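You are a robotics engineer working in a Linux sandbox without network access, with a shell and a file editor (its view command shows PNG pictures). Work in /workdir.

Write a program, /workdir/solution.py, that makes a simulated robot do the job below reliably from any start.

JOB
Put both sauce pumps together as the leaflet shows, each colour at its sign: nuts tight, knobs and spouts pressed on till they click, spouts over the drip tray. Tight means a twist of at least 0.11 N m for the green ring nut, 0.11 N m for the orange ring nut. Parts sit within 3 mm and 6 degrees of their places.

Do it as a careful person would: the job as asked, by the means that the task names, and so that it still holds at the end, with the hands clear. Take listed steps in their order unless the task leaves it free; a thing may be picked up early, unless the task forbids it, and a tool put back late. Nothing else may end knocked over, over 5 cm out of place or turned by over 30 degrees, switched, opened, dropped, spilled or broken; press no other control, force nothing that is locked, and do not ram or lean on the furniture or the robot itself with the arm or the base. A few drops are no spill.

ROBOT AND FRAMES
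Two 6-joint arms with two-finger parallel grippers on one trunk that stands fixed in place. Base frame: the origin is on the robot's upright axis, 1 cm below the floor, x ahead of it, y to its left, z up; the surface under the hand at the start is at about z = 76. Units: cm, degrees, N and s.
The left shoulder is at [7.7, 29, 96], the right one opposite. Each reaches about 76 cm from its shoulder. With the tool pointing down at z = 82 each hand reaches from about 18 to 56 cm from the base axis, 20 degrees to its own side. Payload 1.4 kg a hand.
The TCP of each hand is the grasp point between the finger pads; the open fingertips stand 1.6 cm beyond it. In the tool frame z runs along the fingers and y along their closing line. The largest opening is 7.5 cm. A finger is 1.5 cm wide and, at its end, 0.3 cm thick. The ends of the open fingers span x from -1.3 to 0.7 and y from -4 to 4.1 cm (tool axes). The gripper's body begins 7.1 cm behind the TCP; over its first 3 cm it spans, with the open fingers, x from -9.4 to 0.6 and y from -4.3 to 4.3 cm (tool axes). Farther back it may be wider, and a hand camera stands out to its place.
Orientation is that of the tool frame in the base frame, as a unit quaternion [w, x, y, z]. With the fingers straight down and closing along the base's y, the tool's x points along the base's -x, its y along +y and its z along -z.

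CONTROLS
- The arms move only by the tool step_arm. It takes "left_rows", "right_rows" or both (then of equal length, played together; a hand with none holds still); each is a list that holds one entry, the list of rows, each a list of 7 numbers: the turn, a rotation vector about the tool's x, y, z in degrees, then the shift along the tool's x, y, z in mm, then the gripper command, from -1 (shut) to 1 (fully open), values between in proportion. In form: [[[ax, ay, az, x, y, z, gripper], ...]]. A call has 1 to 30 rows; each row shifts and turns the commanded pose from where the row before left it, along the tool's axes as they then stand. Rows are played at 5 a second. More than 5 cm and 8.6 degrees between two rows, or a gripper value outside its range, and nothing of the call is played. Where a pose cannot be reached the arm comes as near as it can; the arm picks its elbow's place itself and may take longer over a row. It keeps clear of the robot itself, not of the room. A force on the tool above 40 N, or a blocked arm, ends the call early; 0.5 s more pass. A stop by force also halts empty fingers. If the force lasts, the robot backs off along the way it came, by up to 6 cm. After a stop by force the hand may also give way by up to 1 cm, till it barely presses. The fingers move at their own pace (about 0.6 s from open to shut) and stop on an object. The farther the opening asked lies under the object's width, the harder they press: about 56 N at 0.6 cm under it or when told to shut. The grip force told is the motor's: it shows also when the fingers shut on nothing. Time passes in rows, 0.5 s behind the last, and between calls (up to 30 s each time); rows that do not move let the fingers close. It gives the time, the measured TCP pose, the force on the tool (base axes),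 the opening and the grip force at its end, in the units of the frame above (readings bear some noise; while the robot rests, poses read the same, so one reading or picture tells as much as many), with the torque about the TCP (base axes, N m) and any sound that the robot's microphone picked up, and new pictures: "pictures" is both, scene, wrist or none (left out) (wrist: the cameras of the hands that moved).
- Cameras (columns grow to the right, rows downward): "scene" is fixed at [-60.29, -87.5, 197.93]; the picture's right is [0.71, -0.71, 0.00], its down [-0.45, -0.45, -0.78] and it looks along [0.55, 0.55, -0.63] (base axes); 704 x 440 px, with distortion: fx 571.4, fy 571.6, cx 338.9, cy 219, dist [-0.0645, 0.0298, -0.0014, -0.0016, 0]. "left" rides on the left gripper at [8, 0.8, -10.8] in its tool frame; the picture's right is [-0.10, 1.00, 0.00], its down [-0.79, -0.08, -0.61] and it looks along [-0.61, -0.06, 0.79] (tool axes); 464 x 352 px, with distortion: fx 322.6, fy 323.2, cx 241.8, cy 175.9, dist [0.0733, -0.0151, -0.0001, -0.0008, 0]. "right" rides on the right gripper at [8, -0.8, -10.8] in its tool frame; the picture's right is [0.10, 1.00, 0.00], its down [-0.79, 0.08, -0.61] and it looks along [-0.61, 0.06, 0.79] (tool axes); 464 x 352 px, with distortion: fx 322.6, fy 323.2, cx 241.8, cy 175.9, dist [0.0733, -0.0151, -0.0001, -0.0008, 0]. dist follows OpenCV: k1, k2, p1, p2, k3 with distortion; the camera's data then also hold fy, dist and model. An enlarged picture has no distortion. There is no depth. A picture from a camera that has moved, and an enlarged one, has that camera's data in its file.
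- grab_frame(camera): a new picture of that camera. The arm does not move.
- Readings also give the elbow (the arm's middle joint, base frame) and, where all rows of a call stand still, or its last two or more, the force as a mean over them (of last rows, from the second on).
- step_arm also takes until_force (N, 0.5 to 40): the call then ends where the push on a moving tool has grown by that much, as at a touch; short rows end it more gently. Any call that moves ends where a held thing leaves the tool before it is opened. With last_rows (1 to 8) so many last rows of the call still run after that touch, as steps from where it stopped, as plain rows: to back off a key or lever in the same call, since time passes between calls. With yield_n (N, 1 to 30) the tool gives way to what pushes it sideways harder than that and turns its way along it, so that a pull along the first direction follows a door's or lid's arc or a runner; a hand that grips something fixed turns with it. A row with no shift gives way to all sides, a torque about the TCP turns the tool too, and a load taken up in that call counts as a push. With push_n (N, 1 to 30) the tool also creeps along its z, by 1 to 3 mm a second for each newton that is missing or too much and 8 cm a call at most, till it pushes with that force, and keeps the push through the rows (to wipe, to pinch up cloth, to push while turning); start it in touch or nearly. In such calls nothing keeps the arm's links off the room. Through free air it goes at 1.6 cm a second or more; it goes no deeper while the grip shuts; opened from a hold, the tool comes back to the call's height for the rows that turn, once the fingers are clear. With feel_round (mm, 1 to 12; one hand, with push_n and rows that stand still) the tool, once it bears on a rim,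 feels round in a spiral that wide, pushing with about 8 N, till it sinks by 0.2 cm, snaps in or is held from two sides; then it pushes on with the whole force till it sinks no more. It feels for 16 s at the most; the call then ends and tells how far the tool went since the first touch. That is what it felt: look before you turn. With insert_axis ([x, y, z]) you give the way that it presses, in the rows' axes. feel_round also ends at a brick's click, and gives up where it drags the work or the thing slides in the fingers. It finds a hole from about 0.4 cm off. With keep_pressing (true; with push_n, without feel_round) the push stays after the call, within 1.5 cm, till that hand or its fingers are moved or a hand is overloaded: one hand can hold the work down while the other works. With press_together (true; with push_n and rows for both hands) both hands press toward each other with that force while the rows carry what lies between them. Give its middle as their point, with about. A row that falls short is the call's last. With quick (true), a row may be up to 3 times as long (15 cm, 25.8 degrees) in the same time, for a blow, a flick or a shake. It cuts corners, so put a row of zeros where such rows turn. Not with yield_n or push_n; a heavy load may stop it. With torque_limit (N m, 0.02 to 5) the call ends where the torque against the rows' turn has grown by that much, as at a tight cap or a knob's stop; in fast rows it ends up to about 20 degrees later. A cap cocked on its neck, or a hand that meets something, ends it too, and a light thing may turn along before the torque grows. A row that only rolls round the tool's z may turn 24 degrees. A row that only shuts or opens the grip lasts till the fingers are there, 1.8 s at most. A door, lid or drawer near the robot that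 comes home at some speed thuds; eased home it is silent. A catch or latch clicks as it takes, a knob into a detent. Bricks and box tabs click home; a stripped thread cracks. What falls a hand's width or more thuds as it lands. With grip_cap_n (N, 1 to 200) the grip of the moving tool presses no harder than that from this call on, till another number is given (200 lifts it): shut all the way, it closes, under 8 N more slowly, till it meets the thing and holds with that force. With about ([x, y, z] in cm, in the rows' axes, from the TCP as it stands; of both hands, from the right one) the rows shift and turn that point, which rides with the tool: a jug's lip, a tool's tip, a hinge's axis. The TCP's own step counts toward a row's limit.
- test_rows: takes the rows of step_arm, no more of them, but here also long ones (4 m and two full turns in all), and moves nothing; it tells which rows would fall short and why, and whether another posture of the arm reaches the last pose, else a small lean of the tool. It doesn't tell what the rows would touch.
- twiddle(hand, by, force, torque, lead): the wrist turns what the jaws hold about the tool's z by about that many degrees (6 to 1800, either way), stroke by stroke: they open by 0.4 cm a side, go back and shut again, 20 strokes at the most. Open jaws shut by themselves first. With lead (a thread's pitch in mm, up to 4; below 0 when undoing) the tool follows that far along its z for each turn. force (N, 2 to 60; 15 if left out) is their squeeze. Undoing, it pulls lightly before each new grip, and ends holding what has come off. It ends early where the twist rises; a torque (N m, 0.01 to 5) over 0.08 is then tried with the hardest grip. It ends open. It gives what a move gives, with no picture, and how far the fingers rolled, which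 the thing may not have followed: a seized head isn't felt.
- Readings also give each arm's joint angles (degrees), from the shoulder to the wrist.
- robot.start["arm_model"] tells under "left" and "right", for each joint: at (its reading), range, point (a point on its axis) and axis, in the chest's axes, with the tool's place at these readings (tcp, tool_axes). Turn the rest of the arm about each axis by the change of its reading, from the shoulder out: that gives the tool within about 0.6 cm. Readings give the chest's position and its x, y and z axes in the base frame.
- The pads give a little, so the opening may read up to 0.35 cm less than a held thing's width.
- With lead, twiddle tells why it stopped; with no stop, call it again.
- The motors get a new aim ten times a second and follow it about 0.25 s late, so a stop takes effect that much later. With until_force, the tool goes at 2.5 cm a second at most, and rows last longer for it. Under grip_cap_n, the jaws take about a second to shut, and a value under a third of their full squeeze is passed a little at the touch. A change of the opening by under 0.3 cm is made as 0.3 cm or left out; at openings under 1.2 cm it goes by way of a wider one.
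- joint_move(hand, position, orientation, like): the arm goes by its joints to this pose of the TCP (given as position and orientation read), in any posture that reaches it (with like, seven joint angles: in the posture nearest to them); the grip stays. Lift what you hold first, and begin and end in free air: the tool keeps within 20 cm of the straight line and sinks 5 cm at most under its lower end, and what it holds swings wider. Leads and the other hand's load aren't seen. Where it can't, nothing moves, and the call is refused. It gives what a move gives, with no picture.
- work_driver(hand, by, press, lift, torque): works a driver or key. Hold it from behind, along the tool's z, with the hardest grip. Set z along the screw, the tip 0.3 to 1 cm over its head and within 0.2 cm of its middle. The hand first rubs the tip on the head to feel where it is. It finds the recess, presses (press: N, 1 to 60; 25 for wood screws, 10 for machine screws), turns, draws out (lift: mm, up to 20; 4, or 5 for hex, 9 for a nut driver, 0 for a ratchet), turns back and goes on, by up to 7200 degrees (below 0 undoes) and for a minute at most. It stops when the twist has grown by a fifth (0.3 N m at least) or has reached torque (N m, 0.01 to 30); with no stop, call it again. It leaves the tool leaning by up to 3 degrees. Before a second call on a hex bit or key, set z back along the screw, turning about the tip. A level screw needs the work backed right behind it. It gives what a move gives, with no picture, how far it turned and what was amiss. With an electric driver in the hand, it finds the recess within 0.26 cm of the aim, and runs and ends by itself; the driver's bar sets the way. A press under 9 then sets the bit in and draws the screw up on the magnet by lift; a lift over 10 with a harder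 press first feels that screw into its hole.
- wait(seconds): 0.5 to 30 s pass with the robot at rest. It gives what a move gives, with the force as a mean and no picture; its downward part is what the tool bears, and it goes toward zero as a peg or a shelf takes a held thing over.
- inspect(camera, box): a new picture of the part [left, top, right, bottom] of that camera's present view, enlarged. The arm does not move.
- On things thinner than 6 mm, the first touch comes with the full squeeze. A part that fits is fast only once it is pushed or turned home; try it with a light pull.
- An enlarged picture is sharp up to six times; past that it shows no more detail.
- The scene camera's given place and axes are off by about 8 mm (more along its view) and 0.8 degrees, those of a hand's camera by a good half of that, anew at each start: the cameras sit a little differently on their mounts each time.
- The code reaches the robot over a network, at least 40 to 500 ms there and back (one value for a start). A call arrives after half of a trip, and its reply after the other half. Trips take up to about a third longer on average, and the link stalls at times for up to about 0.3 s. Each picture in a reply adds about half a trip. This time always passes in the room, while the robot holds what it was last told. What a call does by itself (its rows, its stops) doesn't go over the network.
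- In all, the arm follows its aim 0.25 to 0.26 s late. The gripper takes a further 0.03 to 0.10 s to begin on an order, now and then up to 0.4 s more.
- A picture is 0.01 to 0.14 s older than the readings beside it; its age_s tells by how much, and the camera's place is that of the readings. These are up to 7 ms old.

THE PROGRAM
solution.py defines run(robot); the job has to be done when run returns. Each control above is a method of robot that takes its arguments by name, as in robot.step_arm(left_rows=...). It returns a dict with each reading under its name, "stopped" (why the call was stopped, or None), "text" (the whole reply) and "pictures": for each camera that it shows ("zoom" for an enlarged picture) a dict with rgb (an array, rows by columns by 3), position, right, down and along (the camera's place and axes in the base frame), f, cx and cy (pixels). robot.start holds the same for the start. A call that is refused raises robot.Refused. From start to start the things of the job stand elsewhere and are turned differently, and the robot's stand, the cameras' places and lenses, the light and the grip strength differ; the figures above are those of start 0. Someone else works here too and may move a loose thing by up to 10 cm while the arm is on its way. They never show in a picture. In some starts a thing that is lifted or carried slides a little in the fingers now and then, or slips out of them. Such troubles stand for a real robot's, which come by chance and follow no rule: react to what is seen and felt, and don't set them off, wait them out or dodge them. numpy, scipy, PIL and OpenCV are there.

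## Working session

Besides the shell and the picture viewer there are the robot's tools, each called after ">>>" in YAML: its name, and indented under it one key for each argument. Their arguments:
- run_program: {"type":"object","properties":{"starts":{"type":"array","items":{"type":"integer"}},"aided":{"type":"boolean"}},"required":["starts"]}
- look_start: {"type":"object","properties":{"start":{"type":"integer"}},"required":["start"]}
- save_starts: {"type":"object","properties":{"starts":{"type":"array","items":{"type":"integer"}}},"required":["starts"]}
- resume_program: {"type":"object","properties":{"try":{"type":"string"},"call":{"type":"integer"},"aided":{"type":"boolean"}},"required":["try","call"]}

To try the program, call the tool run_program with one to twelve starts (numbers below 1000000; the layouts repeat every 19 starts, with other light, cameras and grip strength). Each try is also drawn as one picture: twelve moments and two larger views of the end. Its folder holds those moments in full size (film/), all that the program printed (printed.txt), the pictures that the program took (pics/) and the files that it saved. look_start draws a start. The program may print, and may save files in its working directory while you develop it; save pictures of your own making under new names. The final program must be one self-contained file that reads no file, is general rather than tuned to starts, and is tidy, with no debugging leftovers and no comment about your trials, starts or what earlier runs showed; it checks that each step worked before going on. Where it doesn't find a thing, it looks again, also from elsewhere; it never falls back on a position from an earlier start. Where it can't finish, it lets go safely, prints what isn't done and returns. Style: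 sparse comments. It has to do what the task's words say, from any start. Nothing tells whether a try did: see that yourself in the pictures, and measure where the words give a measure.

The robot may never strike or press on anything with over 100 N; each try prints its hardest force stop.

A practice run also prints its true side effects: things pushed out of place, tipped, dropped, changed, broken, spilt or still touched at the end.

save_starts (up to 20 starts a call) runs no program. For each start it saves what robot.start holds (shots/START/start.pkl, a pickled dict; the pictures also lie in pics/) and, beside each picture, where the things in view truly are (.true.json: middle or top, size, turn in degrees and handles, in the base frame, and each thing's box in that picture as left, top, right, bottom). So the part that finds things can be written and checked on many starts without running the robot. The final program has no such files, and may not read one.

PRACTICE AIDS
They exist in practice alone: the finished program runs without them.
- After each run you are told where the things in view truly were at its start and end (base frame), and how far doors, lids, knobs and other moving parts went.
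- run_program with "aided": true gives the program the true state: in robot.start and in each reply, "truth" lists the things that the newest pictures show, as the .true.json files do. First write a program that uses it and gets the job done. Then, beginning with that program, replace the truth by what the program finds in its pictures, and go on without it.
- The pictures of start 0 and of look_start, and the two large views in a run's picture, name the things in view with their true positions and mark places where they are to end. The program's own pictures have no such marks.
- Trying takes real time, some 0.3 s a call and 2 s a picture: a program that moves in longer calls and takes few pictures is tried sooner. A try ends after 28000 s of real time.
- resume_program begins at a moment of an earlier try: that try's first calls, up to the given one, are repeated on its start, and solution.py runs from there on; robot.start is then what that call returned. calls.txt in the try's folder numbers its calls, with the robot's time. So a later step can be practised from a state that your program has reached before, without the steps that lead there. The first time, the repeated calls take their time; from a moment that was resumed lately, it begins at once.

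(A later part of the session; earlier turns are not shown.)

```bash
cd /workdir && cat src/e_world.py src/f_arm.py
```

```text
# ---------------------------------------------------------------- where things are

@dataclasses.dataclass
class Fit:
    change: np.ndarray
    P: np.ndarray
    outlines: list

    def score(self, thing):
        """The share of the edges of a thing and its load that were found."""
        group = [o for o in self.outlines if o.thing.rests_on(thing)]
        return sum(o.support * len(o.pixel) for o in group) / (sum(len(o.pixel) for o in group) + 20)

    def proof(self, thing):
        return max((o.proof() for o in self.outlines if o.thing is thing), default=0.0)

    def missing(self):
        """The things that should be in plain view and are not."""
        return {o.thing for o in self.outlines if o.support < 0.12 and len(o.pixel) > 80}


class Frame:
    """A pose relative to its parent; its error takes six entries of the world's state."""

    def __init__(self, world, name, parent, T, sigma, shape=None):
        self.world, self.name, self.shape, self.at = world, name, shape, world.reserve()
        self.lost = False
        world.frames.append(self)
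        self.put(parent, T, sigma)

    def put(self, parent, T, sigma, about=np.eye(4)):
        self.parent, self.T = parent, T
        self.world.fade(self.at, 0, sigma, about)

    def loosen(self, sigma, about=np.eye(4)):
        self.world.fade(self.at, 1, sigma, about)

    def pose(self):
        return self.parent.pose() @ self.T if self.parent else self.T

    def known(self):
        return not self.lost and (not self.parent or self.parent.known())

    def rests_on(self, other):
        return self is other or bool(self.parent) and self.parent.rests_on(other)

    def locate(self, change, known):
        """The pose after a change of the state, and how it moves with the state."""
        if self not in known:
            T = nudged(self.T, change[self.at])
            base, H = self.parent.locate(change, known) if self.parent else (np.eye(4), np.zeros((6, len(change))))
            H = adjoint(inv(T)) @ H
            H[:, self.at] += np.eye(6)
            known[self] = base @ T, H
        return known[self]

    def correct(self, change):
        self.T = nudged(self.T, change[self.at])


class Tool(Frame):
    """The true hand: the joints as read, plus a lasting bias and a drift with posture, less the backlash."""

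    def __init__(self, world, name, kinematics, q):
        super().__init__(world, name, None, None, np.radians([2.0] * 6), hand_shape())
        self.kinematics, self.q, self.q_seen, self.way = kinematics, q, np.zeros(6), np.ones(6)
        self.bias, self.drift, self.backlash = np.zeros((3, 6))
        self.drift_at, self.backlash_at = world.reserve(), world.reserve()
        world.fade(self.backlash_at, 0, np.radians([0.15] * 6))

    def links(self):
        return self.q - self.way * self.backlash

    def pose(self):
        return self.kinematics.tool(self.links() + self.bias + self.drift)

    def joints(self, T):
        return self.kinematics.joints(T) - self.bias - self.drift

    def locate(self, change, known):
        if self not in known:
            q = self.links() + self.bias + self.drift + change[self.at] + change[self.drift_at] - self.way * change[self.backlash_at]
            T, H = self.kinematics.tool(q), np.zeros((6, len(change)))
            J = self.kinematics.jacobian(q, T)
            H[:, self.at], H[:, self.drift_at], H[:, self.backlash_at] = J, J, -J * self.way
            known[self] = T, H
        return known[self]

    def correct(self, change):
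        self.bias, self.drift = self.bias + change[self.at], self.drift + change[self.drift_at]
        self.backlash = self.backlash + change[self.backlash_at]

    def wander(self):
        travel = norm(self.q - self.q_seen)
        if travel > 0.001:
            keep = np.exp(-travel - 0.03)
            self.world.fade(self.drift_at, keep, np.radians([0.3] * 6) * np.sqrt(1 - keep ** 2))
            self.drift, self.q_seen = keep * self.drift, self.q


class Outline:
    """The edges of one thing as they should appear in a picture."""

    def __init__(self, thing, picture, known, chosen=None):
        (C, H_camera), (T, H_thing) = picture.camera.locate(None, known), thing.locate(None, known)
        M = inv(C) @ T
        self.thing, self.picture, self.H = thing, picture, H_thing - adjoint(inv(M)) @ H_camera
        points, along, real = thing.shape.edges(inv(M)[:3, 3])
        if chosen is None:
            pixel = picture.project(apply(M, points))
            chosen = np.flatnonzero(real & picture.holds(pixel))
            cell = pixel[chosen] // 3 @ [1, 500] + 250000 * thing.shape.samples[chosen, 9]
            chosen = chosen[np.unique(cell, return_index=True)[1]]
        points, along = points[chosen], along[chosen] @ M[:3, :3].T
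        seen = apply(M, points)
        flat, scale = seen[:, :2] / seen[:, 2:], picture.f / seen[:, 2]
        self.chosen, self.pixel, self.range = chosen, picture.project(seen), norm(seen)
        self.normal = unit(along[:, :2] - flat * along[:, 2:])[:, ::-1] * [1, -1]
        push = np.c_[self.normal, -(self.normal * flat).sum(1)] * scale[:, None] @ M[:3, :3]
        self.J = np.c_[push, np.cross(points, push)]
        curve, slack, self.shade = thing.shape.samples[chosen, 9:].T
        self.floor = np.hypot(0.6, slack * scale)
        self.curves = np.unique(curve)[:, None] == curve
        self.axis = unit(picture.project(apply(M, Z)) - picture.project(M[:3, 3]))

    def match(self, materials, P, looseness):
        picture, shade, scale = self.picture, self.shade, self.picture.f / self.range
        self.coiled = self.thing.shape.wiry and scale.mean() > 20
        if self.coiled:
            picture = picture.coils(scale.mean() * self.axis)
        elif self.thing.shape.wiry:
            shade = 0 * shade
        spread = np.sqrt(np.abs((self.J @ (self.H @ P @ self.H.T) * self.J).sum(1)))
        self.spread = np.minimum(spread, np.minimum(20, 0.8 * scale))
        sigma = np.hypot(self.floor, looseness * self.spread)
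        materials[1, shade < 0] = ANY
        self.offsets, self.quality = picture.crossings(self.pixel, self.normal, sigma, materials, shade)

    def weigh(self, change, looseness):
        """What the matched edges tell of the thing's pose before the camera, as information."""
        sigma = np.hypot(self.floor, looseness * self.spread)
        miss = self.offsets - (self.J @ (self.H @ change))[:, None]
        likely = self.quality * np.exp(-(miss / sigma[:, None]) ** 2 / 3)
        total = likely.sum(1) + 1e-9
        trust = self.trust = total / (total + 0.1)
        self.support = trust.sum() / (len(trust) + 4)
        weight = trust / sigma ** 2 * np.clip(5 * self.support - 0.8, 1e-6, 1)
        rows = np.c_[self.J, (likely * miss).sum(1) / total]
        # the points of one curve share most of their error
        shared = self.curves @ (weight[:, None] * rows)
        firmness = self.curves @ weight + 2 * self.curves.sum(1) / (self.curves @ sigma ** 2)
        A = rows.T @ (weight[:, None] * rows) - shared.T @ (shared / firmness[:, None])
        A = np.linalg.solve(np.eye(6) + A[:6, :6] * play(0.008, 0.008, 0.08, 0.08) ** 2, A[:6])
        return self.H.T @ A[:, :6] @ self.H, self.H.T @ A[:, 6]

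    def proof(self):
        """The share of the edges that were found, along the direction in which it is least."""
        if self.coiled:
            return 1.15 * self.support
        a = np.arange(8) * np.pi / 8
        facing = (self.normal @ [np.cos(a), np.sin(a)]) ** 4
        share = ((self.trust @ facing + 8 * self.support) / (facing.sum(0) + 8)).min()
        if isinstance(self.thing.shape, Sphere):
            sectors = np.unique(np.degrees(np.arctan2(*self.normal.T)) // 30)
            share *= 0.9 * len(sectors) / 12 * self.picture.glitters(self.pixel)
        return share


class World:
    """A Kalman filter over the poses of all things and the errors of both arms and cameras."""

    def __init__(self):
        self.frames, self.P = [], np.zeros((0, 0))
        self.table = Frame(self, "table", None, shift(z=75.5), play(z=1.5))
        self.trunk = Frame(self, "trunk", None, shift(), play(), trunk_shape())

    def reserve(self):
        self.P = np.pad(self.P, (0, 6))
        return slice(len(self.P) - 6, len(self.P))

    def fade(self, at, keep, sigma, about=np.eye(4)):
        self.P[at] *= keep
        self.P[:, at] *= keep
        self.P[at, at] += adjoint(about) * sigma ** 2 @ adjoint(about).T

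    def things(self):
        return [frame for frame in self.frames if frame.shape and frame.known()]

    def locate(self, change=None):
        known = {}
        for frame in self.frames:
            frame.locate(np.zeros(len(self.P)) if change is None else change, known)
        return known

    def cast(self, known, things, eye, rays, owners=-1):
        """Depth, material and index of the first of things that each ray meets."""
        depth, material, index = np.full(len(rays), np.inf), np.full(len(rays), ANY), np.full(len(rays), -1)
        for i, thing in enumerate(things):
            T = known[thing][0]
            local = apply(inv(T), eye), rays @ T[:3, :3], np.full(len(rays), thing.shape.fringe) * (owners != i)
            for solid in thing.shape.solids:
                reach = solid.depth(*local)
                nearer = reach < depth
                depth[nearer], material[nearer], index[nearer] = reach[nearer], solid.material, i
        return depth, material, index

    def outlines(self, picture, known, things):
        """Each thing's unhidden edges, with the materials to either side of them."""
        C = known[picture.camera][0]
        drafts = [Outline(thing, picture, known) for thing in things]
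        owner = np.concatenate([np.full(len(o.pixel), i) for i, o in enumerate(drafts)])
        far = np.concatenate([o.range for o in drafts])
        pixels = np.vstack([o.pixel + k * o.normal for k in (0, -2.5, 2.5) for o in drafts])
        hits = self.cast(known, things, C[:3, 3], picture.rays(pixels) @ C[:3, :3].T, np.tile(owner, 3))
        depth, material, index = (a.reshape(3, -1) for a in hits)
        shown = (depth[0] > far - 0.15) & ((index == owner) | (depth > far - 1)).all(0)
        for i, draft in enumerate(drafts):
            keep = shown[owner == i]
            if keep.sum() > 5:
                yield Outline(draft.thing, picture, known, draft.chosen[keep]), material[1:, shown & (owner == i)]

    def fit(self, pictures, skip=(), change=None, width=1.0):
        """Moves the state until the edges lie on those of the pictures, matching ever more narrowly."""
        change = np.zeros(len(self.P)) if change is None else change
        for step in range(12):
            looseness = width * 0.68 ** step
            if step % 4 == 0:
                matched_at, known, outlines = change, self.locate(change), []
                for picture in pictures:
                    for outline, materials in self.outlines(picture, known, self.things()):
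                        if outline.thing not in [*skip, *picture.skip]:
                            outline.match(materials, self.P, looseness)
                            outlines.append(outline)
            A, b = np.zeros_like(self.P), np.zeros(len(self.P))
            for outline in outlines:
                more = outline.weigh(change - matched_at, looseness)
                A, b = A + more[0], b + more[1]
            P = np.linalg.solve(np.eye(len(A)) + self.P @ A, self.P)
            change = P @ (b + A @ change)
        return Fit(change, (P + P.T) / 2, outlines)

    def accept(self, fit):
        self.P = fit.P
        for frame in self.frames:
            frame.correct(fit.change)

    def belief(self, fit, thing):
        """The proof of a find, the less if much of it would be hidden or its colour does not show."""
        if not fit.proof(thing):
            return 0.0
        known, picture, solids = self.locate(fit.change), fit.outlines[0].picture, thing.shape.solids
        C = known[picture.camera][0]
        rays = unit(apply(known[thing][0], np.vstack([0.7 * solid.points + 0.3 * solid.centre for solid in solids])) - C[:3, 3])
        depth, material, _ = self.cast(known, [thing], C[:3, 3], rays)
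        pixels = picture.project(rays @ C[:3, :3])
        shown = (self.cast(known, self.things(), C[:3, 3], rays)[0] >= depth) & picture.holds(pixels)
        coloured = np.isin(material, (GREEN, ORANGE))
        right = norm(pixels_at(picture.chroma, pixels[None])[0] - CHROMA[material])[coloured & shown] < 0.4
        return fit.proof(thing) * min(1, 1.5 * shown.mean(), (2 * right.sum() + 0.6) / (len(right) + 1) if coloured.any() else 1)

    def floor(self, xy):
        """The points on which a thing would stand at these places."""
        points = np.c_[xy, np.full(len(xy), self.table.T[2, 3])]
        for thing in self.things():
            for low, high, height in thing.shape.floors:
                local = apply(inv(thing.pose()), points)[:, :2]
                points[:, 2] = np.maximum(points[:, 2], ((local > low) & (local < high)).all(1) * (thing.pose()[2, 3] + height))
        return points

    def gap(self, points, things):
        """How near the points come to any of the things; below zero, how deep into one."""
        centre, least = points.mean(0), 3.0
        reach = norm(points - centre).max() + least
        for thing in things:
            to_thing = inv(thing.pose())
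            local, middle = apply(to_thing, points), apply(to_thing, centre)
            for solid in thing.shape.solids:
                if norm(middle - solid.centre) < solid.radius + reach:
                    least = min(least, solid.distance(local).min())
        return least

    def sightings(self, picture, thing, places, turns, step, count):
        """The poses, of those given, at which a thing and its load best explain the picture."""
        known, things = self.locate(), self.things()
        group = [other for other in things if other.rests_on(thing)]
        C, T = known[picture.camera][0], known[thing][0]
        ray = C[:3, :3] @ picture.rays(picture.size[None] * [0.5, 0.3])[0]
        distance = (np.median(places[:, 2]) - C[2, 3]) / min(ray[2], -0.3)
        middle = C[:3, 3] + distance * ray

        width, height = picture.size // 4
        coarse = picture.rays(4.0 * np.mgrid[:width, :height].T.reshape(-1, 2) + 1.5) @ C[:3, :3].T
        depth, behind, _ = self.cast(known, [other for other in things if other not in group], C[:3, 3], coarse)
        hits = C[:3, 3] + coarse * np.minimum(depth, 999)[:, None]
        covered = np.isfinite(depth) & (hits[:, 2] > self.floor(hits[:, :2])[:, 2] + 0.4)
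        maps = picture.evidence(max(1.0, 0.6 * step * picture.f / distance))
        for layer, image in enumerate(maps):
            image[cv2.resize(np.uint8(covered | (behind == layer)).reshape(height, width), tuple(picture.size)) > 0] = 0.1
        maps[:, [0, -1]] = maps[:, :, [0, -1]] = 0.1

        scores, random, offsets = [], np.random.default_rng(0), np.float32(C[:3, :3].T @ (places - middle).T)
< truncated lines 304-326 >

    def guess(self, picture, thing, T):
        """The likeliest change of the state that makes a thing appear at T."""
        H = Outline(thing, picture, self.locate()).H
        noise = np.diag(play(0.2, 0.2, 10, 0.5) ** 2)
        return self.P @ H.T @ np.linalg.solve(H @ self.P @ H.T + noise, between(thing.pose(), T))


# ---------------------------------------------------------------- moving an arm

FULL_OPENING = 7.5
PAD = shift(z=1.0)
STIFFNESS = np.array([80, 80, 80, 17, 17, 17])
FRICTION, FRICTION_PER_CM = np.radians([[0.27, 0.3, 0.63, 0.67, 0.62, 0.38], [0, 0.013, 0, 0, 0, 0]])
RUN_UP = np.radians([0.8, 1.2, 1.2, 1.3, 1.5, 1.5])


class Trouble(Exception):
    pass


def raised(T, height):
    return shift(z=height) @ T


def line(A, B, step=3.0):
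    d = between(A, B)
    n = int(max(norm(d[:3]) / step, np.degrees(norm(d[3:])) / (2 * step))) + 1
    return [nudged(A, d * i / n) for i in range(1, n + 1)]


class Arm:
    """Drives the true hand along a path, leading each joint by as much as its friction holds it back."""

    def __init__(self, robot, world, hand):
        self.robot, self.world, self.hand, self.side = robot, world, hand, SIDE[hand]
        self.kinematics = Kinematics(robot.start, hand)
        self.command = self.pose_in(robot.start)
        self.tool = Tool(world, hand + " hand", self.kinematics, self.kinematics.joints(self.command))
        lens = robot.start["pictures"][hand]
        axes = Rotation.from_matrix(np.transpose([lens["right"], lens["down"], lens["along"]])).as_matrix()
        mount = inv(self.command) @ pose(lens["position"], axes)
        self.camera = Frame(world, hand + " camera", self.tool, mount, play(0.4, 0.4, 0.6, 0.6))
        self.view = Picture(lens, self.camera)
        self.fingers = {way: Frame(world, hand + " finger", self.tool, shift(), play(0.02, 0.02, 1.5, 1.5), finger_shape(way))
                        for way in (1, -1)}
        self.width, self.opening, self.sighted, self.clicks = 0.0, FULL_OPENING, False, 0
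        self.extreme, self.aim, self.partner = self.tool.q, self.tool.q, None
        self.read(robot.start)

    def pose_in(self, reply):
        quaternion = np.roll(reply[self.hand + "_orientation"], -1)
        return pose(reply[self.hand + "_position"], Rotation.from_quat(quaternion).as_matrix())

    def read(self, reply):
        self.reply, self.tool.q = reply, self.kinematics.joints(self.pose_in(reply))
        self.force, self.torque = np.array(reply[self.hand + "_wrist_force"]), np.array(reply[self.hand + "_wrist_torque"])
        width = reply[self.hand + "_gripper_width"]
        for way, finger in self.fingers.items():
            finger.T = shift(y=way * (width - self.width) / 2) @ finger.T
        self.width = width

    def rows(self, path):
        steps = map(between, [self.command] + path, path)
        return [np.r_[np.degrees(d[3:]), 10 * d[:3], 2 * self.opening / FULL_OPENING - 1].tolist() for d in steps]

    def send(self, commands, **options):
        rows = self.rows([T for A, B in zip([self.command] + commands, commands) for T in line(A, B, 4.2)])
        self.command = commands[-1]
        for i in range(0, len(rows), 30):
            try:
                self.read(self.robot.step_arm(**{self.hand + "_rows": [rows[i:i + 30]]}, **options))
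            except self.robot.Refused as refusal:
                self.reply = {**self.reply, "stopped": str(refusal), "text": ""}
            self.clicks += any(sound in self.reply["text"] for sound in ("snap", "click"))
            if norm(between(self.partner.pose_in(self.reply), self.partner.pose_in(self.partner.reply))) > 0.08:
                self.partner.read(self.reply)
            if self.reply["stopped"] or "out of reach" in self.reply["text"] and np.abs(rows)[:, :6].max() > 0.01:
                self.command, self.aim = self.pose_in(self.reply), self.tool.q
                raise Trouble(self.reply["stopped"] or f"the {self.hand} arm fell short")

    def run(self, joints, free=True, strain=0.0):
        """In free air, where the joints come to rest also tells where the command truly is."""
        tool, before, commands = self.tool, self.tool.links(), []
        for q, extra in zip(joints, np.broadcast_to(strain, (len(joints), 6))):
            tool.way = np.where((self.extreme - q) * tool.way > np.radians(0.1), -tool.way, tool.way)
            self.extreme, self.aim = np.where((q - self.extreme) * tool.way > 0, q, self.extreme), q
            commands.append(self.led(q + extra))
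        self.send(commands)
        if free:
            error = tool.links() - self.aim
            sliding = ((tool.links() - np.vstack([before, joints])) * tool.way).max(0) > np.radians(0.25)
            self.command = self.led(self.aim + (sliding | (error * tool.way < 0)) * (error - 0.5 * np.clip(error, -0.003, 0.003)))

    def led(self, q):
        """The shoulder's friction grows as the arm reaches out."""
        reach = norm((self.kinematics.tool(q)[:3, 3] - self.kinematics.shoulder)[:2])
        lead = FRICTION + reach * FRICTION_PER_CM + self.tool.backlash
        return self.kinematics.tool(np.clip(q + self.tool.way * lead, *JOINT_ENDS.T))

    def follow(self, path, free=True):
        self.run([self.tool.joints(T) for T in path], free)

    def goal(self):
        return self.kinematics.tool(self.aim + self.tool.bias + self.tool.drift)

    def move(self, T, step=3.0, free=True):
        self.follow(line(self.goal(), T, step), free)

    def reach(self, T, tolerance):
        """Eases down to T, anew from a little higher while it misses, and tells how far off it stays."""
        back = between(T, self.goal())
        for attempt in range(4):
            self.follow([nudged(T, back * s * s) for s in np.linspace(1, 0, int(3 * norm(back[:3])) + 4)])
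            back, miss = between(T, raised(T, 1.2)), norm((self.tool.pose() - T) @ PAD[:, 3])
            if miss < tolerance * (1 + 0.25 * attempt) or self.force[2] > 6:
                break
        return miss

    def settle(self, T, tolerance, point=(0, 0, 1)):
        """Eases down to T with every joint already sliding the way it must go on down."""
        q, above = self.tool.joints(T), self.tool.joints(raised(T, 1.2))
        start = above - np.where(q - above > -1e-3, RUN_UP, -RUN_UP)
        for attempt in range(4):
            self.run([self.tool.joints(raised(self.goal(), 0.8)), start] + [q + (start - q) * s * s for s in np.linspace(1, 0, 11)])
            error = apply(self.tool.pose(), point) - apply(T, point)
            if norm(error * [1, 1, 0.4]) < tolerance * (1 + 0.2 * attempt):
                return

    def grip(self, opening, force=None):
        self.opening = min(opening, FULL_OPENING)
        self.send([self.command] * (6 if force else 3), **({"grip_cap_n": force} if force else {}))

    def strain(self, T, point, force, twist=0.0):
        """How far the joints must be led past T to push down at a point and twist about the vertical."""
        J = self.kinematics.jacobian(self.kinematics.joints(T), pose(point))
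        return np.array([0, 0, -force / 100, 0, 0, twist]) @ J / STIFFNESS

    def bear(self, T, point, force, radius=0.0, twist=0.0):
        """Presses straight down at a point of the hand at T, rubbing round and twisting about it if asked."""
        circle = ring(radius, 0, 8)
        rub = [*circle, *(k * circle[i] for i in (0, 2) for k in (1, 0.3, -0.3, -1))] if radius else []
        path = [pose(point + step) @ turn(Z, twist * np.sin(1.2 * i)) @ pose(-point) @ T for i, step in enumerate(rub)]
        self.run([self.tool.joints(P) for P in [T] * 2 + path + [T] * 2], False, self.strain(T, point, force))

    def margin(self, T):
        return self.kinematics.margin(self.tool.joints(T))

    def clears_trunk(self, path, spare):
        """Near the trunk or far across it, the robot is asked whether the hand could pass a little closer still."""
        def doubtful(T):
            return self.kinematics.clearance(T) < near or self.side * self.heading(T[:3, 3]) < across

        near = min(2.5, self.kinematics.clearance(self.command) - 0.2)
        across = min(-55, self.side * self.heading(self.command[:3, 3]) - 2)
        commands = filter(doubtful, (self.kinematics.tool(self.tool.joints(T)) for T in path))
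        rows = self.rows([shift(-spare, 0, -spare / 2) @ T for T in commands][-30:])
        return not rows or "robot's body" not in self.robot.test_rows(**{self.hand + "_rows": [rows]})["text"]

    def overlooks(self, T, point):
        """Whether the hand's camera, from T, sees a point past the edge of the trunk."""
        return self.world.gap(np.linspace((T @ self.camera.T)[:3, 3], point, 30), [self.world.trunk]) > 0.7

    def bones(self, q):
        ends = [frame[:3, 3] for frame in self.kinematics.frames(q)[2:5]] + list(apply(self.kinematics.tool(q), [(4, 0, -12), (0, 0, -3)]))
        return np.vstack([np.linspace(a, b, 8) for a, b in zip(ends, ends[1:])])

    def apart(self, T, other=None):
        """How far this arm, with its hand at T, is from the other: as that stands, or with its hand at a given pose."""
        q = self.partner.tool.q if other is None else self.partner.tool.joints(other)
        return norm(self.bones(self.tool.joints(T))[:, None] - self.partner.bones(q)).min()

    def obstacles(self, ignore=()):
        things = [thing for thing in self.world.things() if not thing.rests_on(self.tool) and thing not in ignore]
        return np.vstack([apply(thing.pose(), thing.shape.cloud) for thing in things])

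    def room(self, T, cloud, opening=None, load=True):
        """The gap between the hand at T, with what it holds, and anything else."""
        bodies = [(T, self.tool.shape, 0.7)]
        bodies += [(T @ shift(y=way * (opening or self.width) / 2), f.shape, 0) for way, f in self.fingers.items()]
        bodies += [(T @ part.T, part.shape, 0) for part in self.world.things() if load and isinstance(part, Part) and part.parent is self.tool]
        cloud, gap = cloud[norm(cloud - apply(T, (-2, 0, -6))) < 22], 3.0
        for B, shape, spare in bodies:
            local = apply(inv(B), cloud)
            for solid in shape.solids:
                near = local[norm(local - solid.centre) < solid.radius + 4]
                height = apply(B, solid.points)[:, 2].min() - self.world.table.T[2, 3]
                gap = min(gap, solid.distance(near).min(initial=height) - spare)
        return gap

    def routes(self, here, T):
        """Up, across and down, the lowest first; from under the leaflet the hand must draw back before it rises."""
        for back, level in itertools.product((0, 2.5, 6), min(here[2, 3], T[2, 3]) + np.arange(0, 30, 1.5)):
            start = shift(-back) @ here
            A, B = (raised(P, max(0, level - P[2, 3])) for P in (start, T))
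            halfway = pose((A + B)[:3, 3] / 2, self.kinematics.tool((self.tool.joints(A) + self.tool.joints(B)) / 2)[:3, :3])
            yield line(here, start, 2) + line(start, A, 2), [A] + line(A, halfway) + line(halfway, B) + [B]

    def detours(self, here, T):
        """Ways through a high and half folded posture."""
        for up, down, share, fold in itertools.product((8, 4, 0, 13), (0, 4, 9), (0.5, 0, 1), ((20, -15, 55), (0, -5, 50))):
            A, B = raised(here, up), raised(T, down)
            start, end = self.tool.joints(A), self.tool.joints(B)
            via = np.r_[start[0] + share * (end - start)[0], np.radians(fold), 0, 0]
            joints = np.vstack([np.linspace(a, b, int(12 * norm(a - b)) + 2) for a, b in ((start, via), (via, end))])
            yield line(here, A, 2), [self.kinematics.tool(q + self.tool.bias + self.tool.drift) for q in joints] + [B]

    def travel(self, T):
        here, cloud = self.goal(), self.obstacles()
        at_start, margin = self.room(here, cloud), min(0, self.margin(here)) - 0.7
        apart = min(19, self.apart(here) - 1) if self.apart(T) > 19 else 19
        for gap, ways in ((2.0, self.routes), (1.0, self.routes), (0.4, self.routes), (0.4, self.detours), (-0.5, self.routes)):
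            for away, across in ways(here, T):
                demands = [(P, gap) for P in across[-1:] + across] + [(P, min(gap, at_start - 0.3, 0.7)) for P in away]
                free = all(self.margin(P) > margin and self.apart(P) > apart and self.room(P, cloud) > least for P, least in demands)
                if free and self.clears_trunk(away + across, 0.2):
                    self.follow(away + across)
                    if across[-1][2, 3] > T[2, 3] + 0.1:
                        self.move(T, 1.5)
                    return
        raise Trouble(f"no clear way for the {self.hand} hand")

    def rise_clear(self):
        cloud = self.obstacles()
        poses = [raised(self.goal(), height) for height in range(13)]
        self.move(max(poses, key=lambda T: min(self.room(T, cloud), 1.5) - (self.margin(T) < -0.7)), 0.6, free=False)

    def viewpoint(self, target, distance, yaw, lean, row=0.42):
        """A free and reachable pose, as near these angles as may be, with the target well in view."""
        cloud, ray = self.obstacles(), self.view.rays(self.view.centre[None] * [1, row])[0]
        offers = itertools.product(range(-60, 61, 10), range(-30, 41, 10), (0, 4, 8, 14))
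        for swing, tip, farther in sorted(offers, key=lambda offer: norm(np.multiply(offer, [1, 1, 3]))):
            T = tool_pose(target, yaw + swing, lean + tip) @ pose(-apply(self.camera.T, ray * (distance + farther)))
            reachable = self.margin(T) > 3 and T[0, 3] > 20 and self.kinematics.clearance(T) > 3
            if reachable and self.overlooks(T, target) and self.apart(T) > 23 and self.room(T, cloud) > 2.5:
                return T
        raise Trouble(f"no place for the {self.hand} hand to look from")

    def heading(self, point):
        x, y = point[:2] - self.kinematics.shoulder[:2]
        return np.degrees(np.arctan2(y, x))

    def picture(self, points=None, border=1.5):
        """A picture from this hand's camera, enlarged round the points if any are given."""
        size = self.view.size
        low, span = np.zeros(2), size
        if points is not None:
            seen = apply(inv(self.camera.pose()), points)
            pixels = np.clip(self.view.project(seen), 0, size)
            span = np.ptp(pixels, axis=0) + 2 * border * self.view.f / seen[:, 2].mean()
            span = size * np.clip((span / size).max(), 0.2, 1)
            low = np.clip((pixels.min(0) + pixels.max(0) - span) / 2, 0, size - span)
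        reply = self.robot.inspect(camera=self.hand, box=np.r_[low, low + span].astype(int).tolist())
        self.tool.wander()
        self.partner.tool.wander()
        unsure = [self.partner] if self.sighted else [self, self.partner]
        return Picture(reply["pictures"]["zoom"], self.camera, [finger for arm in unsure for finger in arm.fingers.values()])
```

```bash
cd /workdir && cat src/g_parts.py src/h_scene.py
```

```text
# ---------------------------------------------------------------- the parts

@dataclasses.dataclass
class Grip:
    """Where the finger pads can take a part."""
    z: float
    width: float
    x: float = 0.0
    every: int = 15        # degrees between the sides from which they can come
    penalty: float = 0.0


@dataclasses.dataclass
class Kind:
    name: str
    shape: object
    spot: tuple            # where to look for it first on the left tray
    grips: list
    period: int            # degrees after which it looks the same; 0 if round
    mouth: tuple           # the part, and the point of it, that it meets first
    seat: tuple            # the part, and the point of it, where its foot ends up
    loose: tuple = (0.03, 0.03, 0.3, 1.5)    # its play in the seat
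    recess: float = 0.0    # how far above its foot it meets the mouth
    release: float = 0.0   # height above the seat at which it is let go
    accuracy: float = 0.08
    squeeze: float = 30.0
    fixing: str = "rests"
    wobble: float = 0.3    # degrees by which it may lean as it stands
    wiggle: float = 0.0    # degrees by which it is twisted out of a snug holder


JAR_GRIPS = [Grip(6.6, 5.6, x, 180) for x in (-4.2, -2.5, 2.5, 4.2)]
LID_GRIPS = [Grip(1.5, 5.8, x, 180) for x in (-4, -2.4, -0.8, 0.8, 2.4, 4)] + [Grip(2.6, 2.36, SOCKET_X, penalty=25)]
BALL_GRIPS = [Grip(1.22, 1.6), Grip(1.38, 1.6, penalty=15), Grip(1.52, 1.6, penalty=30)]
KINDS = [
    Kind("jar", jar_shape, (12, -4.8), JAR_GRIPS, 180, ("pocket", 0, 4.6), ("pocket", 0, 0.85),
         loose=(0.13, 0.03, 0.2, 1)),
    Kind("lid", lid_shape, (12, 5.7), LID_GRIPS, 360, ("jar", 0, 8.5), ("jar", 0, 7.78),
         loose=(0.12, 0.03, 0.2, 1)),
    Kind("barrel", barrel_shape, (0, -6.8), [Grip(9.4, 3.0)], 90, ("lid", HOLE_X, 1.5), ("lid", HOLE_X, -6.35)),
    Kind("ball", ball_shape, (-9, -7.3), BALL_GRIPS, 0, ("barrel", 0, 9.7), ("barrel", 0, 0.6),
         release=9.45, accuracy=0.15, squeeze=15, fixing="sinks"),
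    Kind("spring", spring_shape, (-9, -1.8), [Grip(3.3, 2.2)], 0, ("barrel", 0, 9.7), ("barrel", 0, 2.3),
         release=5.8, squeeze=15, fixing="sinks"),
    Kind("piston", piston_shape, (0, 0), [Grip(6.6, 1.0)], 0, ("barrel", 0, 9.7), ("barrel", 0, 6.35),
         loose=(0.05, 0.1, 5, 1), release=0.2),
    Kind("nut", nut_shape, (-9, 9.7), [Grip(1.25, 3.95)], 0, ("piston", 0, 8.5), ("barrel", 0, 8.53),
         recess=1.3, release=0.95, fixing="screws"),
    Kind("collar", collar_shape, (-9, 3.7), [Grip(1.25, 2.2)], 0, ("piston", 0, 8.5), ("nut", 0, 1.7),
         loose=(0.07, 0.03, 0.3, 1), release=0.1),
    Kind("knob", knob_shape, (-3.5, 5.2), [Grip(1.3, 3.4)], 0, ("piston", 0, 8.5), ("piston", 0, 7.3),
         release=0.4, squeeze=55, fixing="clicks"),
    Kind("spout", spout_shape, (2.5, 10.4), [Grip(4.4, 1.16, every=180)], 360, ("lid", SOCKET_X, 2.8), ("lid", SOCKET_X, 1.5),
         loose=(0.03, 0.03, 0.5, 3), release=0.4, squeeze=55, fixing="clicks", wobble=1.6, wiggle=14),
]

# how a part may lie or lean after a fall, and where it can be taken as it lies
FALLEN = {
    "barrel": ([turn(Y, 86.2), turn(Y, 17), turn(Y, 17) @ turn(Z, 45), turn(Y, 60)], [Grip(z, 3.0) for z in (9.3, 6, 4, 1.5)]),
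    "spring": ([turn(Y, 90)], [Grip(3.1, 2.2), Grip(1.5, 2.2)]),
    "piston": ([turn(Y, tilt) for tilt in (95, 18, 42, 68)], [Grip(6.4, 1), Grip(7.7, 1, penalty=9), Grip(4.2, 1), Grip(0.7, 2.24)]),
    "collar": ([turn(Y, 90)], [Grip(1.1, 2.2)]),
    "spout": ([turn(X, 90), turn(X, -90)], [Grip(2.9, 1.16), Grip(3.6, 1.16)]),
}


class Part(Frame):
    def __init__(self, pump, kind):
        spot = shift(kind.spot[0], pump.arm.side * kind.spot[1])
        super().__init__(pump.arm.world, f"{pump.name} {kind.name}", pump.tray, spot, play(0.15, 0.02, kind.wobble, 1.5),
                         kind.shape(pump.colour))
        self.pump, self.kind, self.arm = pump, kind, pump.arm
        self.height, self.spin, self.home = self.shape.cloud[:, 2].max(), 0, shift(kind.seat[1], 0, kind.seat[2])
        self.origin, self.grasp, self.width, self.spare, self.higher = self.pose(), np.eye(4), kind.grips[0].width, 1.6, 0.0
        self.lost, self.faint, self.fast, self.done = kind.name == "ball", False, False, False
        self.vain_searches, self.vain_grasps, self.turned = 0, [], 0
        falls, self.side_grips = FALLEN.get(kind.name, ((), ()))
        self.falls = [self.resting(R) for R in falls]

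    def resting(self, R):
        points = apply(R, self.shape.cloud)
        return shift(*-(points.min(0) + points.max(0))[:2] / 2, -points[:, 2].min()) @ R

    def set_down(self, T):
        sigma = play(0.3, 0.3, 7, 5) if tilt_of(T) > 8 else play(0.3, 0.1, self.kind.wobble, 5)
        self.put(self.world.table, inv(self.world.table.T) @ T, sigma, pose(self.shape.cloud.mean(0), T[:3, :3].T))
        self.lost = False

    def doubt_depth(self, to_eye, share):
        """One view tells little of how high a fallen part lies, except that it is above the floor."""
        if tilt_of(self.pose()) > 8:
            sunk = (self.world.floor(self.points()[:, :2]) - self.points())[:, 2].max()
            self.T = pose(to_eye / to_eye[2] * np.clip(sunk, 0, 0.6)) @ self.T
            self.loosen(share * play(0.12, 0.25, 4, 2), pose(self.shape.cloud.mean(0), self.pose()[:3, :3].T))

    def lose(self, T):
        self.set_down(T)
        self.lost = True

    def held(self):
        return self.parent is self.arm.tool

    def gripped(self):
        return -0.55 < self.arm.width - self.width < 0.17

    def depth(self):
        return self.mouth()[2] - self.seat()[2, 3]

    def points(self):
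        return apply(self.pose(), self.shape.cloud)

    def base(self):
        return self.pump.parts[self.kind.seat[0]]

    def seat(self):
        return self.base().pose() @ self.home

    def settle_in(self):
        """From now on the part belongs to its seat and no longer to the hand."""
        kind = self.kind
        rise = kind.release if kind.fixing in ("screws", "clicks") and not self.fast else 0
        askew = wrap(self.spin, kind.period) if kind.period else 0
        self.grasp, self.spin, self.fast = turn(Z, self.spin) @ inv(self.T), 0, self.fast or kind.fixing == "screws"
        self.put(self.base(), self.home @ shift(z=rise) @ turn(Z, askew), play(*kind.loose))

    def hand(self, angle, rise):
        return self.seat() @ shift(z=rise) @ turn(Z, angle) @ self.grasp

    def rattle(self):
        self.T = nudged(self.home, 0.6 * between(self.home, self.T))
        self.world.fade(self.at, 0.6, 0.8 * play(*self.kind.loose))

    def rise(self):
        return apply(inv(self.seat()), self.pose()[:3, 3])[2]

    def on_way(self, height):
        """Straight over the mouth till it has entered, then toward the seat."""
        x, y, depth = apply(inv(self.seat()), self.mouth())
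        share = np.clip(height / max(depth - self.kind.recess - 0.6, 0.3), 0, 1)
        return self.seat() @ shift(x * share, y * share, height) @ turn(Z, self.spin)

    def miss(self):
        return norm(self.pose()[:3, 3] - self.on_way(self.rise())[:3, 3])

    def skew(self):
        return abs(yaw_of(inv(self.on_way(0)) @ self.pose())) * bool(self.kind.period)

    def mouth(self):
        name, x, z = self.kind.mouth
        return apply(self.pump.parts[name].pose(), (x, 0, z))


class Pump:
    def __init__(self, name, colour, arm, layout, station):
        self.name, self.colour, self.arm = name, colour, arm
        place = shift(-2.5, 22.5 * arm.side, 0.5)
        self.tray = Frame(arm.world, name + " tray", layout, place, play(2, 0.02, 0.05, 4), tray_shape(arm.side))
        self.tray.lost = True
        self.parts = {kind.name: Part(self, kind) for kind in KINDS}
        self.parts["pocket"] = Frame(arm.world, name + " pocket", station, shift(POCKET_X, POCKET_Y * arm.side), play())


# ---------------------------------------------------------------- finding things

GLIMPSED, SEEN, SURE = 0.3, 0.44, 0.6


def disc(centre, radius, step):
    offsets = np.mgrid[-radius:radius:step, -radius:radius:step].reshape(2, -1).T
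    return centre[:2] + offsets[norm(offsets) < radius]


class Scene:
    def __init__(self, robot):
        self.world = World()
        self.arms = [Arm(robot, self.world, hand) for hand in SIDE]
        self.arms[0].partner, self.arms[1].partner = self.arms[::-1]
        layout = Frame(self.world, "layout", self.world.table, shift(44, 3), play(10, 0, 0, 7))
        self.station = Frame(self.world, "station", layout, shift(), play(2, 0, 0, 3), station_shape())
        self.stand = Frame(self.world, "leaflet stand", layout, shift(), play(), stand_shape())
        self.station.lost = True
        self.pumps = [Pump("green", GREEN, self.arms[0], layout, self.station),
                      Pump("orange", ORANGE, self.arms[1], layout, self.station)]
        self.parts = [pump.parts[kind.name] for kind in KINDS for pump in self.pumps]

    def fit(self, picture, group=None, change=None):
        others = [thing for thing in self.world.things() if not thing.rests_on(picture.camera.parent)]
        return self.world.fit([picture], [thing for thing in others if group and not thing.rests_on(group)], change)

    def look(self, arm, points=None, group=None):
        fit = self.fit(arm.picture(points), group)
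        self.world.accept(fit)
        return fit

    def sees(self, arm, part, border=2.5):
        fit = self.fit(arm.picture(part.points(), border))
        if fit.proof(part) > (SEEN / 2 if part.faint else SEEN):
            self.world.accept(fit)
            return fit
        return None

    def finds(self, arm, part):
        fit = self.fit(arm.picture(part.points(), 2.5))
        belief = self.world.belief(fit, part)
        if belief > SEEN:
            self.world.accept(fit)
        return belief * (belief > SEEN)

    def likeliest(self, part, poses, sigma, pictures, about=np.eye(4)):
        """Puts a part where it best explains the pictures: as it is, unless one of the poses does clearly better."""
        best = self.world.fit(pictures), part.T, self.world.P.copy()
        score = best[0].score(part) + 0.12
        for T in poses if score < 0.72 else ():
            part.put(part.parent, T, sigma, about)
            fit = self.world.fit(pictures)
            if fit.score(part) > score:
                best, score = (fit, T, self.world.P.copy()), fit.score(part)
            if score > 0.72:
                break
        fit, part.T, self.world.P = best
        return fit

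    def face(self, arm, target, swing=0, lean=5, distance=32, row=0.42):
        arm.travel(arm.viewpoint(target, distance, arm.heading(target) + arm.side * swing, lean, row))

    def sight_fingers(self, arm, tray):
        """Finds how the camera sits on its hand, from the fingertips seen against the tray."""
        skip = [thing for thing in self.world.things() if thing.parent is not arm.tool]
        arm.opening, arm.sighted = 5.0, True
        for x, swing in ((-6, 0), (-8, 25), (-3, -25)):
            self.face(arm, apply(tray.pose(), (x, 0, 0)), swing, 0, 30, 0.85)
            picture, changes = arm.picture(), np.zeros((25, len(self.world.P)))
            changes[:, arm.camera.at][:, :2] = list(itertools.product(np.linspace(-0.8, 0.8, 5), repeat=2))
            fit = max((self.world.fit([picture], skip, change, 0.3) for change in changes), key=lambda f: f.score(arm.tool))
            if fit.score(arm.tool) > 0.4:
                self.world.accept(fit)
                return
        raise Trouble(f"the {arm.hand} camera does not show its fingertips")

    def spot(self, arm, thing, radius):
        """Looks for a tray or the station when the camera's own place is still in doubt."""
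        picture, T, was_lost = arm.picture(), thing.pose(), thing.lost
        thing.lost = False
        xy = disc(T[:3, 3], radius, radius / 28)
        turns = [turn(Z, yaw_of(T) + angle) for angle in range(-16, 17, 4)]
        guesses = self.world.sightings(picture, thing, np.c_[xy, np.full(len(xy), T[2, 3])], turns, radius / 28, 4)
        fits = [self.fit(picture, thing, self.world.guess(picture, thing, guess)) for _, guess in guesses]
        scores = [fit.score(thing) for fit in fits]
        if max(scores) < 0.45:
            thing.lost = was_lost
            return False
        self.world.accept(fits[np.argmax(scores)])
        return True

    def find(self, arm, thing, radius):
        for x, y, swing in ((-2, 0, 0), (-9, 8, 10), (-9, -8, -10), (7, 0, 20), (-2, 0, -25)):
            self.face(arm, apply(thing.pose(), (x, y, 2)), swing, distance=36)
            if self.spot(arm, thing, radius):
                return
        raise Trouble(f"the {thing.name} was not found")

    def survey(self):
        for arm in self.arms:
            arm.opening = 1.5
            arm.move(tool_pose((27, arm.side * 27, 104), 0, 12))
        for pump in self.pumps:
            arm, tray, outlines = pump.arm, pump.tray, []
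            self.find(arm, tray, 24)
            self.sight_fingers(arm, tray)
            arm.opening = FULL_OPENING
            for x, swing, lean in ((0, 0, 0), (-4, 35, 10), (8, 0, 20), (-4, -30, 5)):
                self.face(arm, apply(tray.pose(), (x, 0, 2)), swing, lean)
                outlines += self.look(arm, group=tray).outlines
            for part in self.parts:
                if part.parent is tray:
                    part.lost = np.median([o.support for o in outlines if o.thing is part] or [0]) < GLIMPSED
            self.find(arm, self.station, 10)
            self.park(arm)
        for part in sorted(self.parts, key=lambda part: -part.height):
            if part.lost:
                self.seek(part)
        self.share_out([pump.parts["ball"] for pump in self.pumps])

    def share_out(self, twins):
        """Of two parts that are alike, each pump gets the one on its side."""
        left, right = (part.pose() for part in twins)
        if left[1, 3] < right[1, 3] and not any(part.lost for part in twins):
            for part, T in zip(twins, (right, left)):
                part.set_down(T)

    def tour(self, part):
        """Views from which to search: round where a part was last known to be, then over all of the table."""
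        last = part.pose()[:3, 3]
        for x, y, swing in ((-2, -2, 0), (-11, 0, 20), (0, -2, 35), (-2, -12, 0), (-3, 10, -20), (12, -2, -20)):
            yield part.arm, last[:2] + [x, part.arm.side * y], swing, disc(last, 20, 0.25)
        for arm, (x, y, swing) in itertools.product((part.arm, part.arm.partner), (
                (-12, 4, 0), (-12, 24, -20), (0, 16, 30), (0, 36, 0), (14, 28, 20), (14, 10, -25), (-20, 14, 20))):
            target = apply(self.station.pose(), (x, arm.side * y, 0))
            yield arm, target[:2], swing, disc(target, 25, 0.25)

    def seek(self, part, but=()):
        """Searches for a part; a doubtful find counts only when further views have shown no better one."""
        last, tried, best, part.faint = part.pose(), 2 * list(but), (0, None), False
        for number, view in enumerate(self.tour(part)):
            with contextlib.suppress(Trouble):
                proof = self.search(part, last, tried, *view)
                if proof > max(SURE - 0.02 * number, best[0]):
                    return True
                best = max(best, (proof, part.pose()), key=lambda find: find[0])
            if best[0] > max(SURE - 0.02 * number, 0):
                part.set_down(best[1])
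                return True
        part.lose(last)
        part.vain_searches += 1
        return False

    def search(self, part, last, tried, arm, target, swing, places):
        part.lost = True
        self.park(arm.partner)
        arm.opening = FULL_OPENING
        self.face(arm, self.world.floor(target[None])[0], swing, 5, 36, 0.55)
        picture = arm.picture()
        self.world.accept(self.fit(picture))
        for T in self.candidates(picture, part, places, last):
            if sum(norm(between(T, earlier)) < 0.6 for earlier in tried) < 2:
                tried.append(T)
                part.set_down(T)
                if belief := self.finds(arm, part):
                    return (belief + self.see_again(arm, part)) / 2
        return 0

    def see_again(self, arm, part):
        """Makes sure of a find from another side."""
        middle = part.points().mean(0)
        first = unit(arm.camera.pose()[:3, 3] - middle)
        part.doubt_depth(first, 1)
        for swing, lean in ((-30, 20), (35, 20), (0, 0)):
            T = arm.viewpoint(middle, 27, arm.heading(middle) + arm.side * swing, lean, 0.6)
            if norm(unit((T @ arm.camera.T)[:3, 3] - middle) - first) > 0.2 or not swing:
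                arm.travel(T)
                self.world.accept(self.world.fit([arm.picture()], [part]))
                if belief := self.finds(arm, part):
                    part.doubt_depth(unit(arm.camera.pose()[:3, 3] - middle), 0.5)
                    return belief
        raise Trouble(f"that was not the {part.name}")

    def candidates(self, picture, part, xy, last):
        """The poses at which a picture may show a lost part: standing, then fallen, the likeliest first."""
        def sightings(posture, period, count):
            turns = [turn(Z, angle) @ posture for angle in range(0, period or 1, 6)]
            part.lost = False
            return [T for _, T in self.world.sightings(picture, part, places, turns, 0.25, count)
                    if self.world.gap(apply(T, part.shape.cloud), others) > -0.45]

        def ranked(poses):
            found = []
            for T in poses:
                part.set_down(T)
                fit = self.fit(picture)
                found.append((self.world.belief(fit, part) + GLIMPSED * (T is last), part.locate(fit.change, {})[0]))
            return [T for score, T in sorted(found, key=lambda entry: -entry[0])[:4] if score > 0.85 * GLIMPSED]

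        others, places = [thing for thing in [self.station, *self.parts] if thing.known()], self.world.floor(xy)
        places = places[picture.holds(picture.project(apply(inv(picture.camera.pose()), places + part.height / 3 * Z)))]
        if len(places):
            yield from ranked(sightings(np.eye(4), part.kind.period, 5) + [last, part.seat()])
            yield from ranked([T for posture in part.falls for T in sightings(posture, 360, 4)])

    def parking(self, arm):
        return tool_pose((28, arm.side * max(34, 34 + arm.side * self.station.pose()[1, 3] / 2), 102), 0, 12)

    def park(self, arm):
        if norm(between(arm.goal(), self.parking(arm))) > 3:
            arm.travel(self.parking(arm))

    def stand_by(self, arm, target, swing=0):
        """Takes a hand out of the other's way, to where it sees the work from the side."""
        arm.opening = FULL_OPENING
        arm.travel(arm.viewpoint(target, 39, yaw_of(self.station.pose()) - (68 + swing) * arm.side, 25, 0.9))

    def unmoved(self, arm, thing):
        """Looks whether a tray or the station still stands where it did, and finds it anew if not."""
        fit = self.fit(arm.picture())
        if fit.score(thing) > 0.45:
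            self.world.accept(fit)
            return True
        before = thing.pose()
        thing.loosen(play(5, 0, 0, 10))
        if not self.spot(arm, thing, 12):
            self.park(arm.partner)
            self.find(arm, thing, 14)
            return False
        return norm(between(before, thing.pose())) < 1
```

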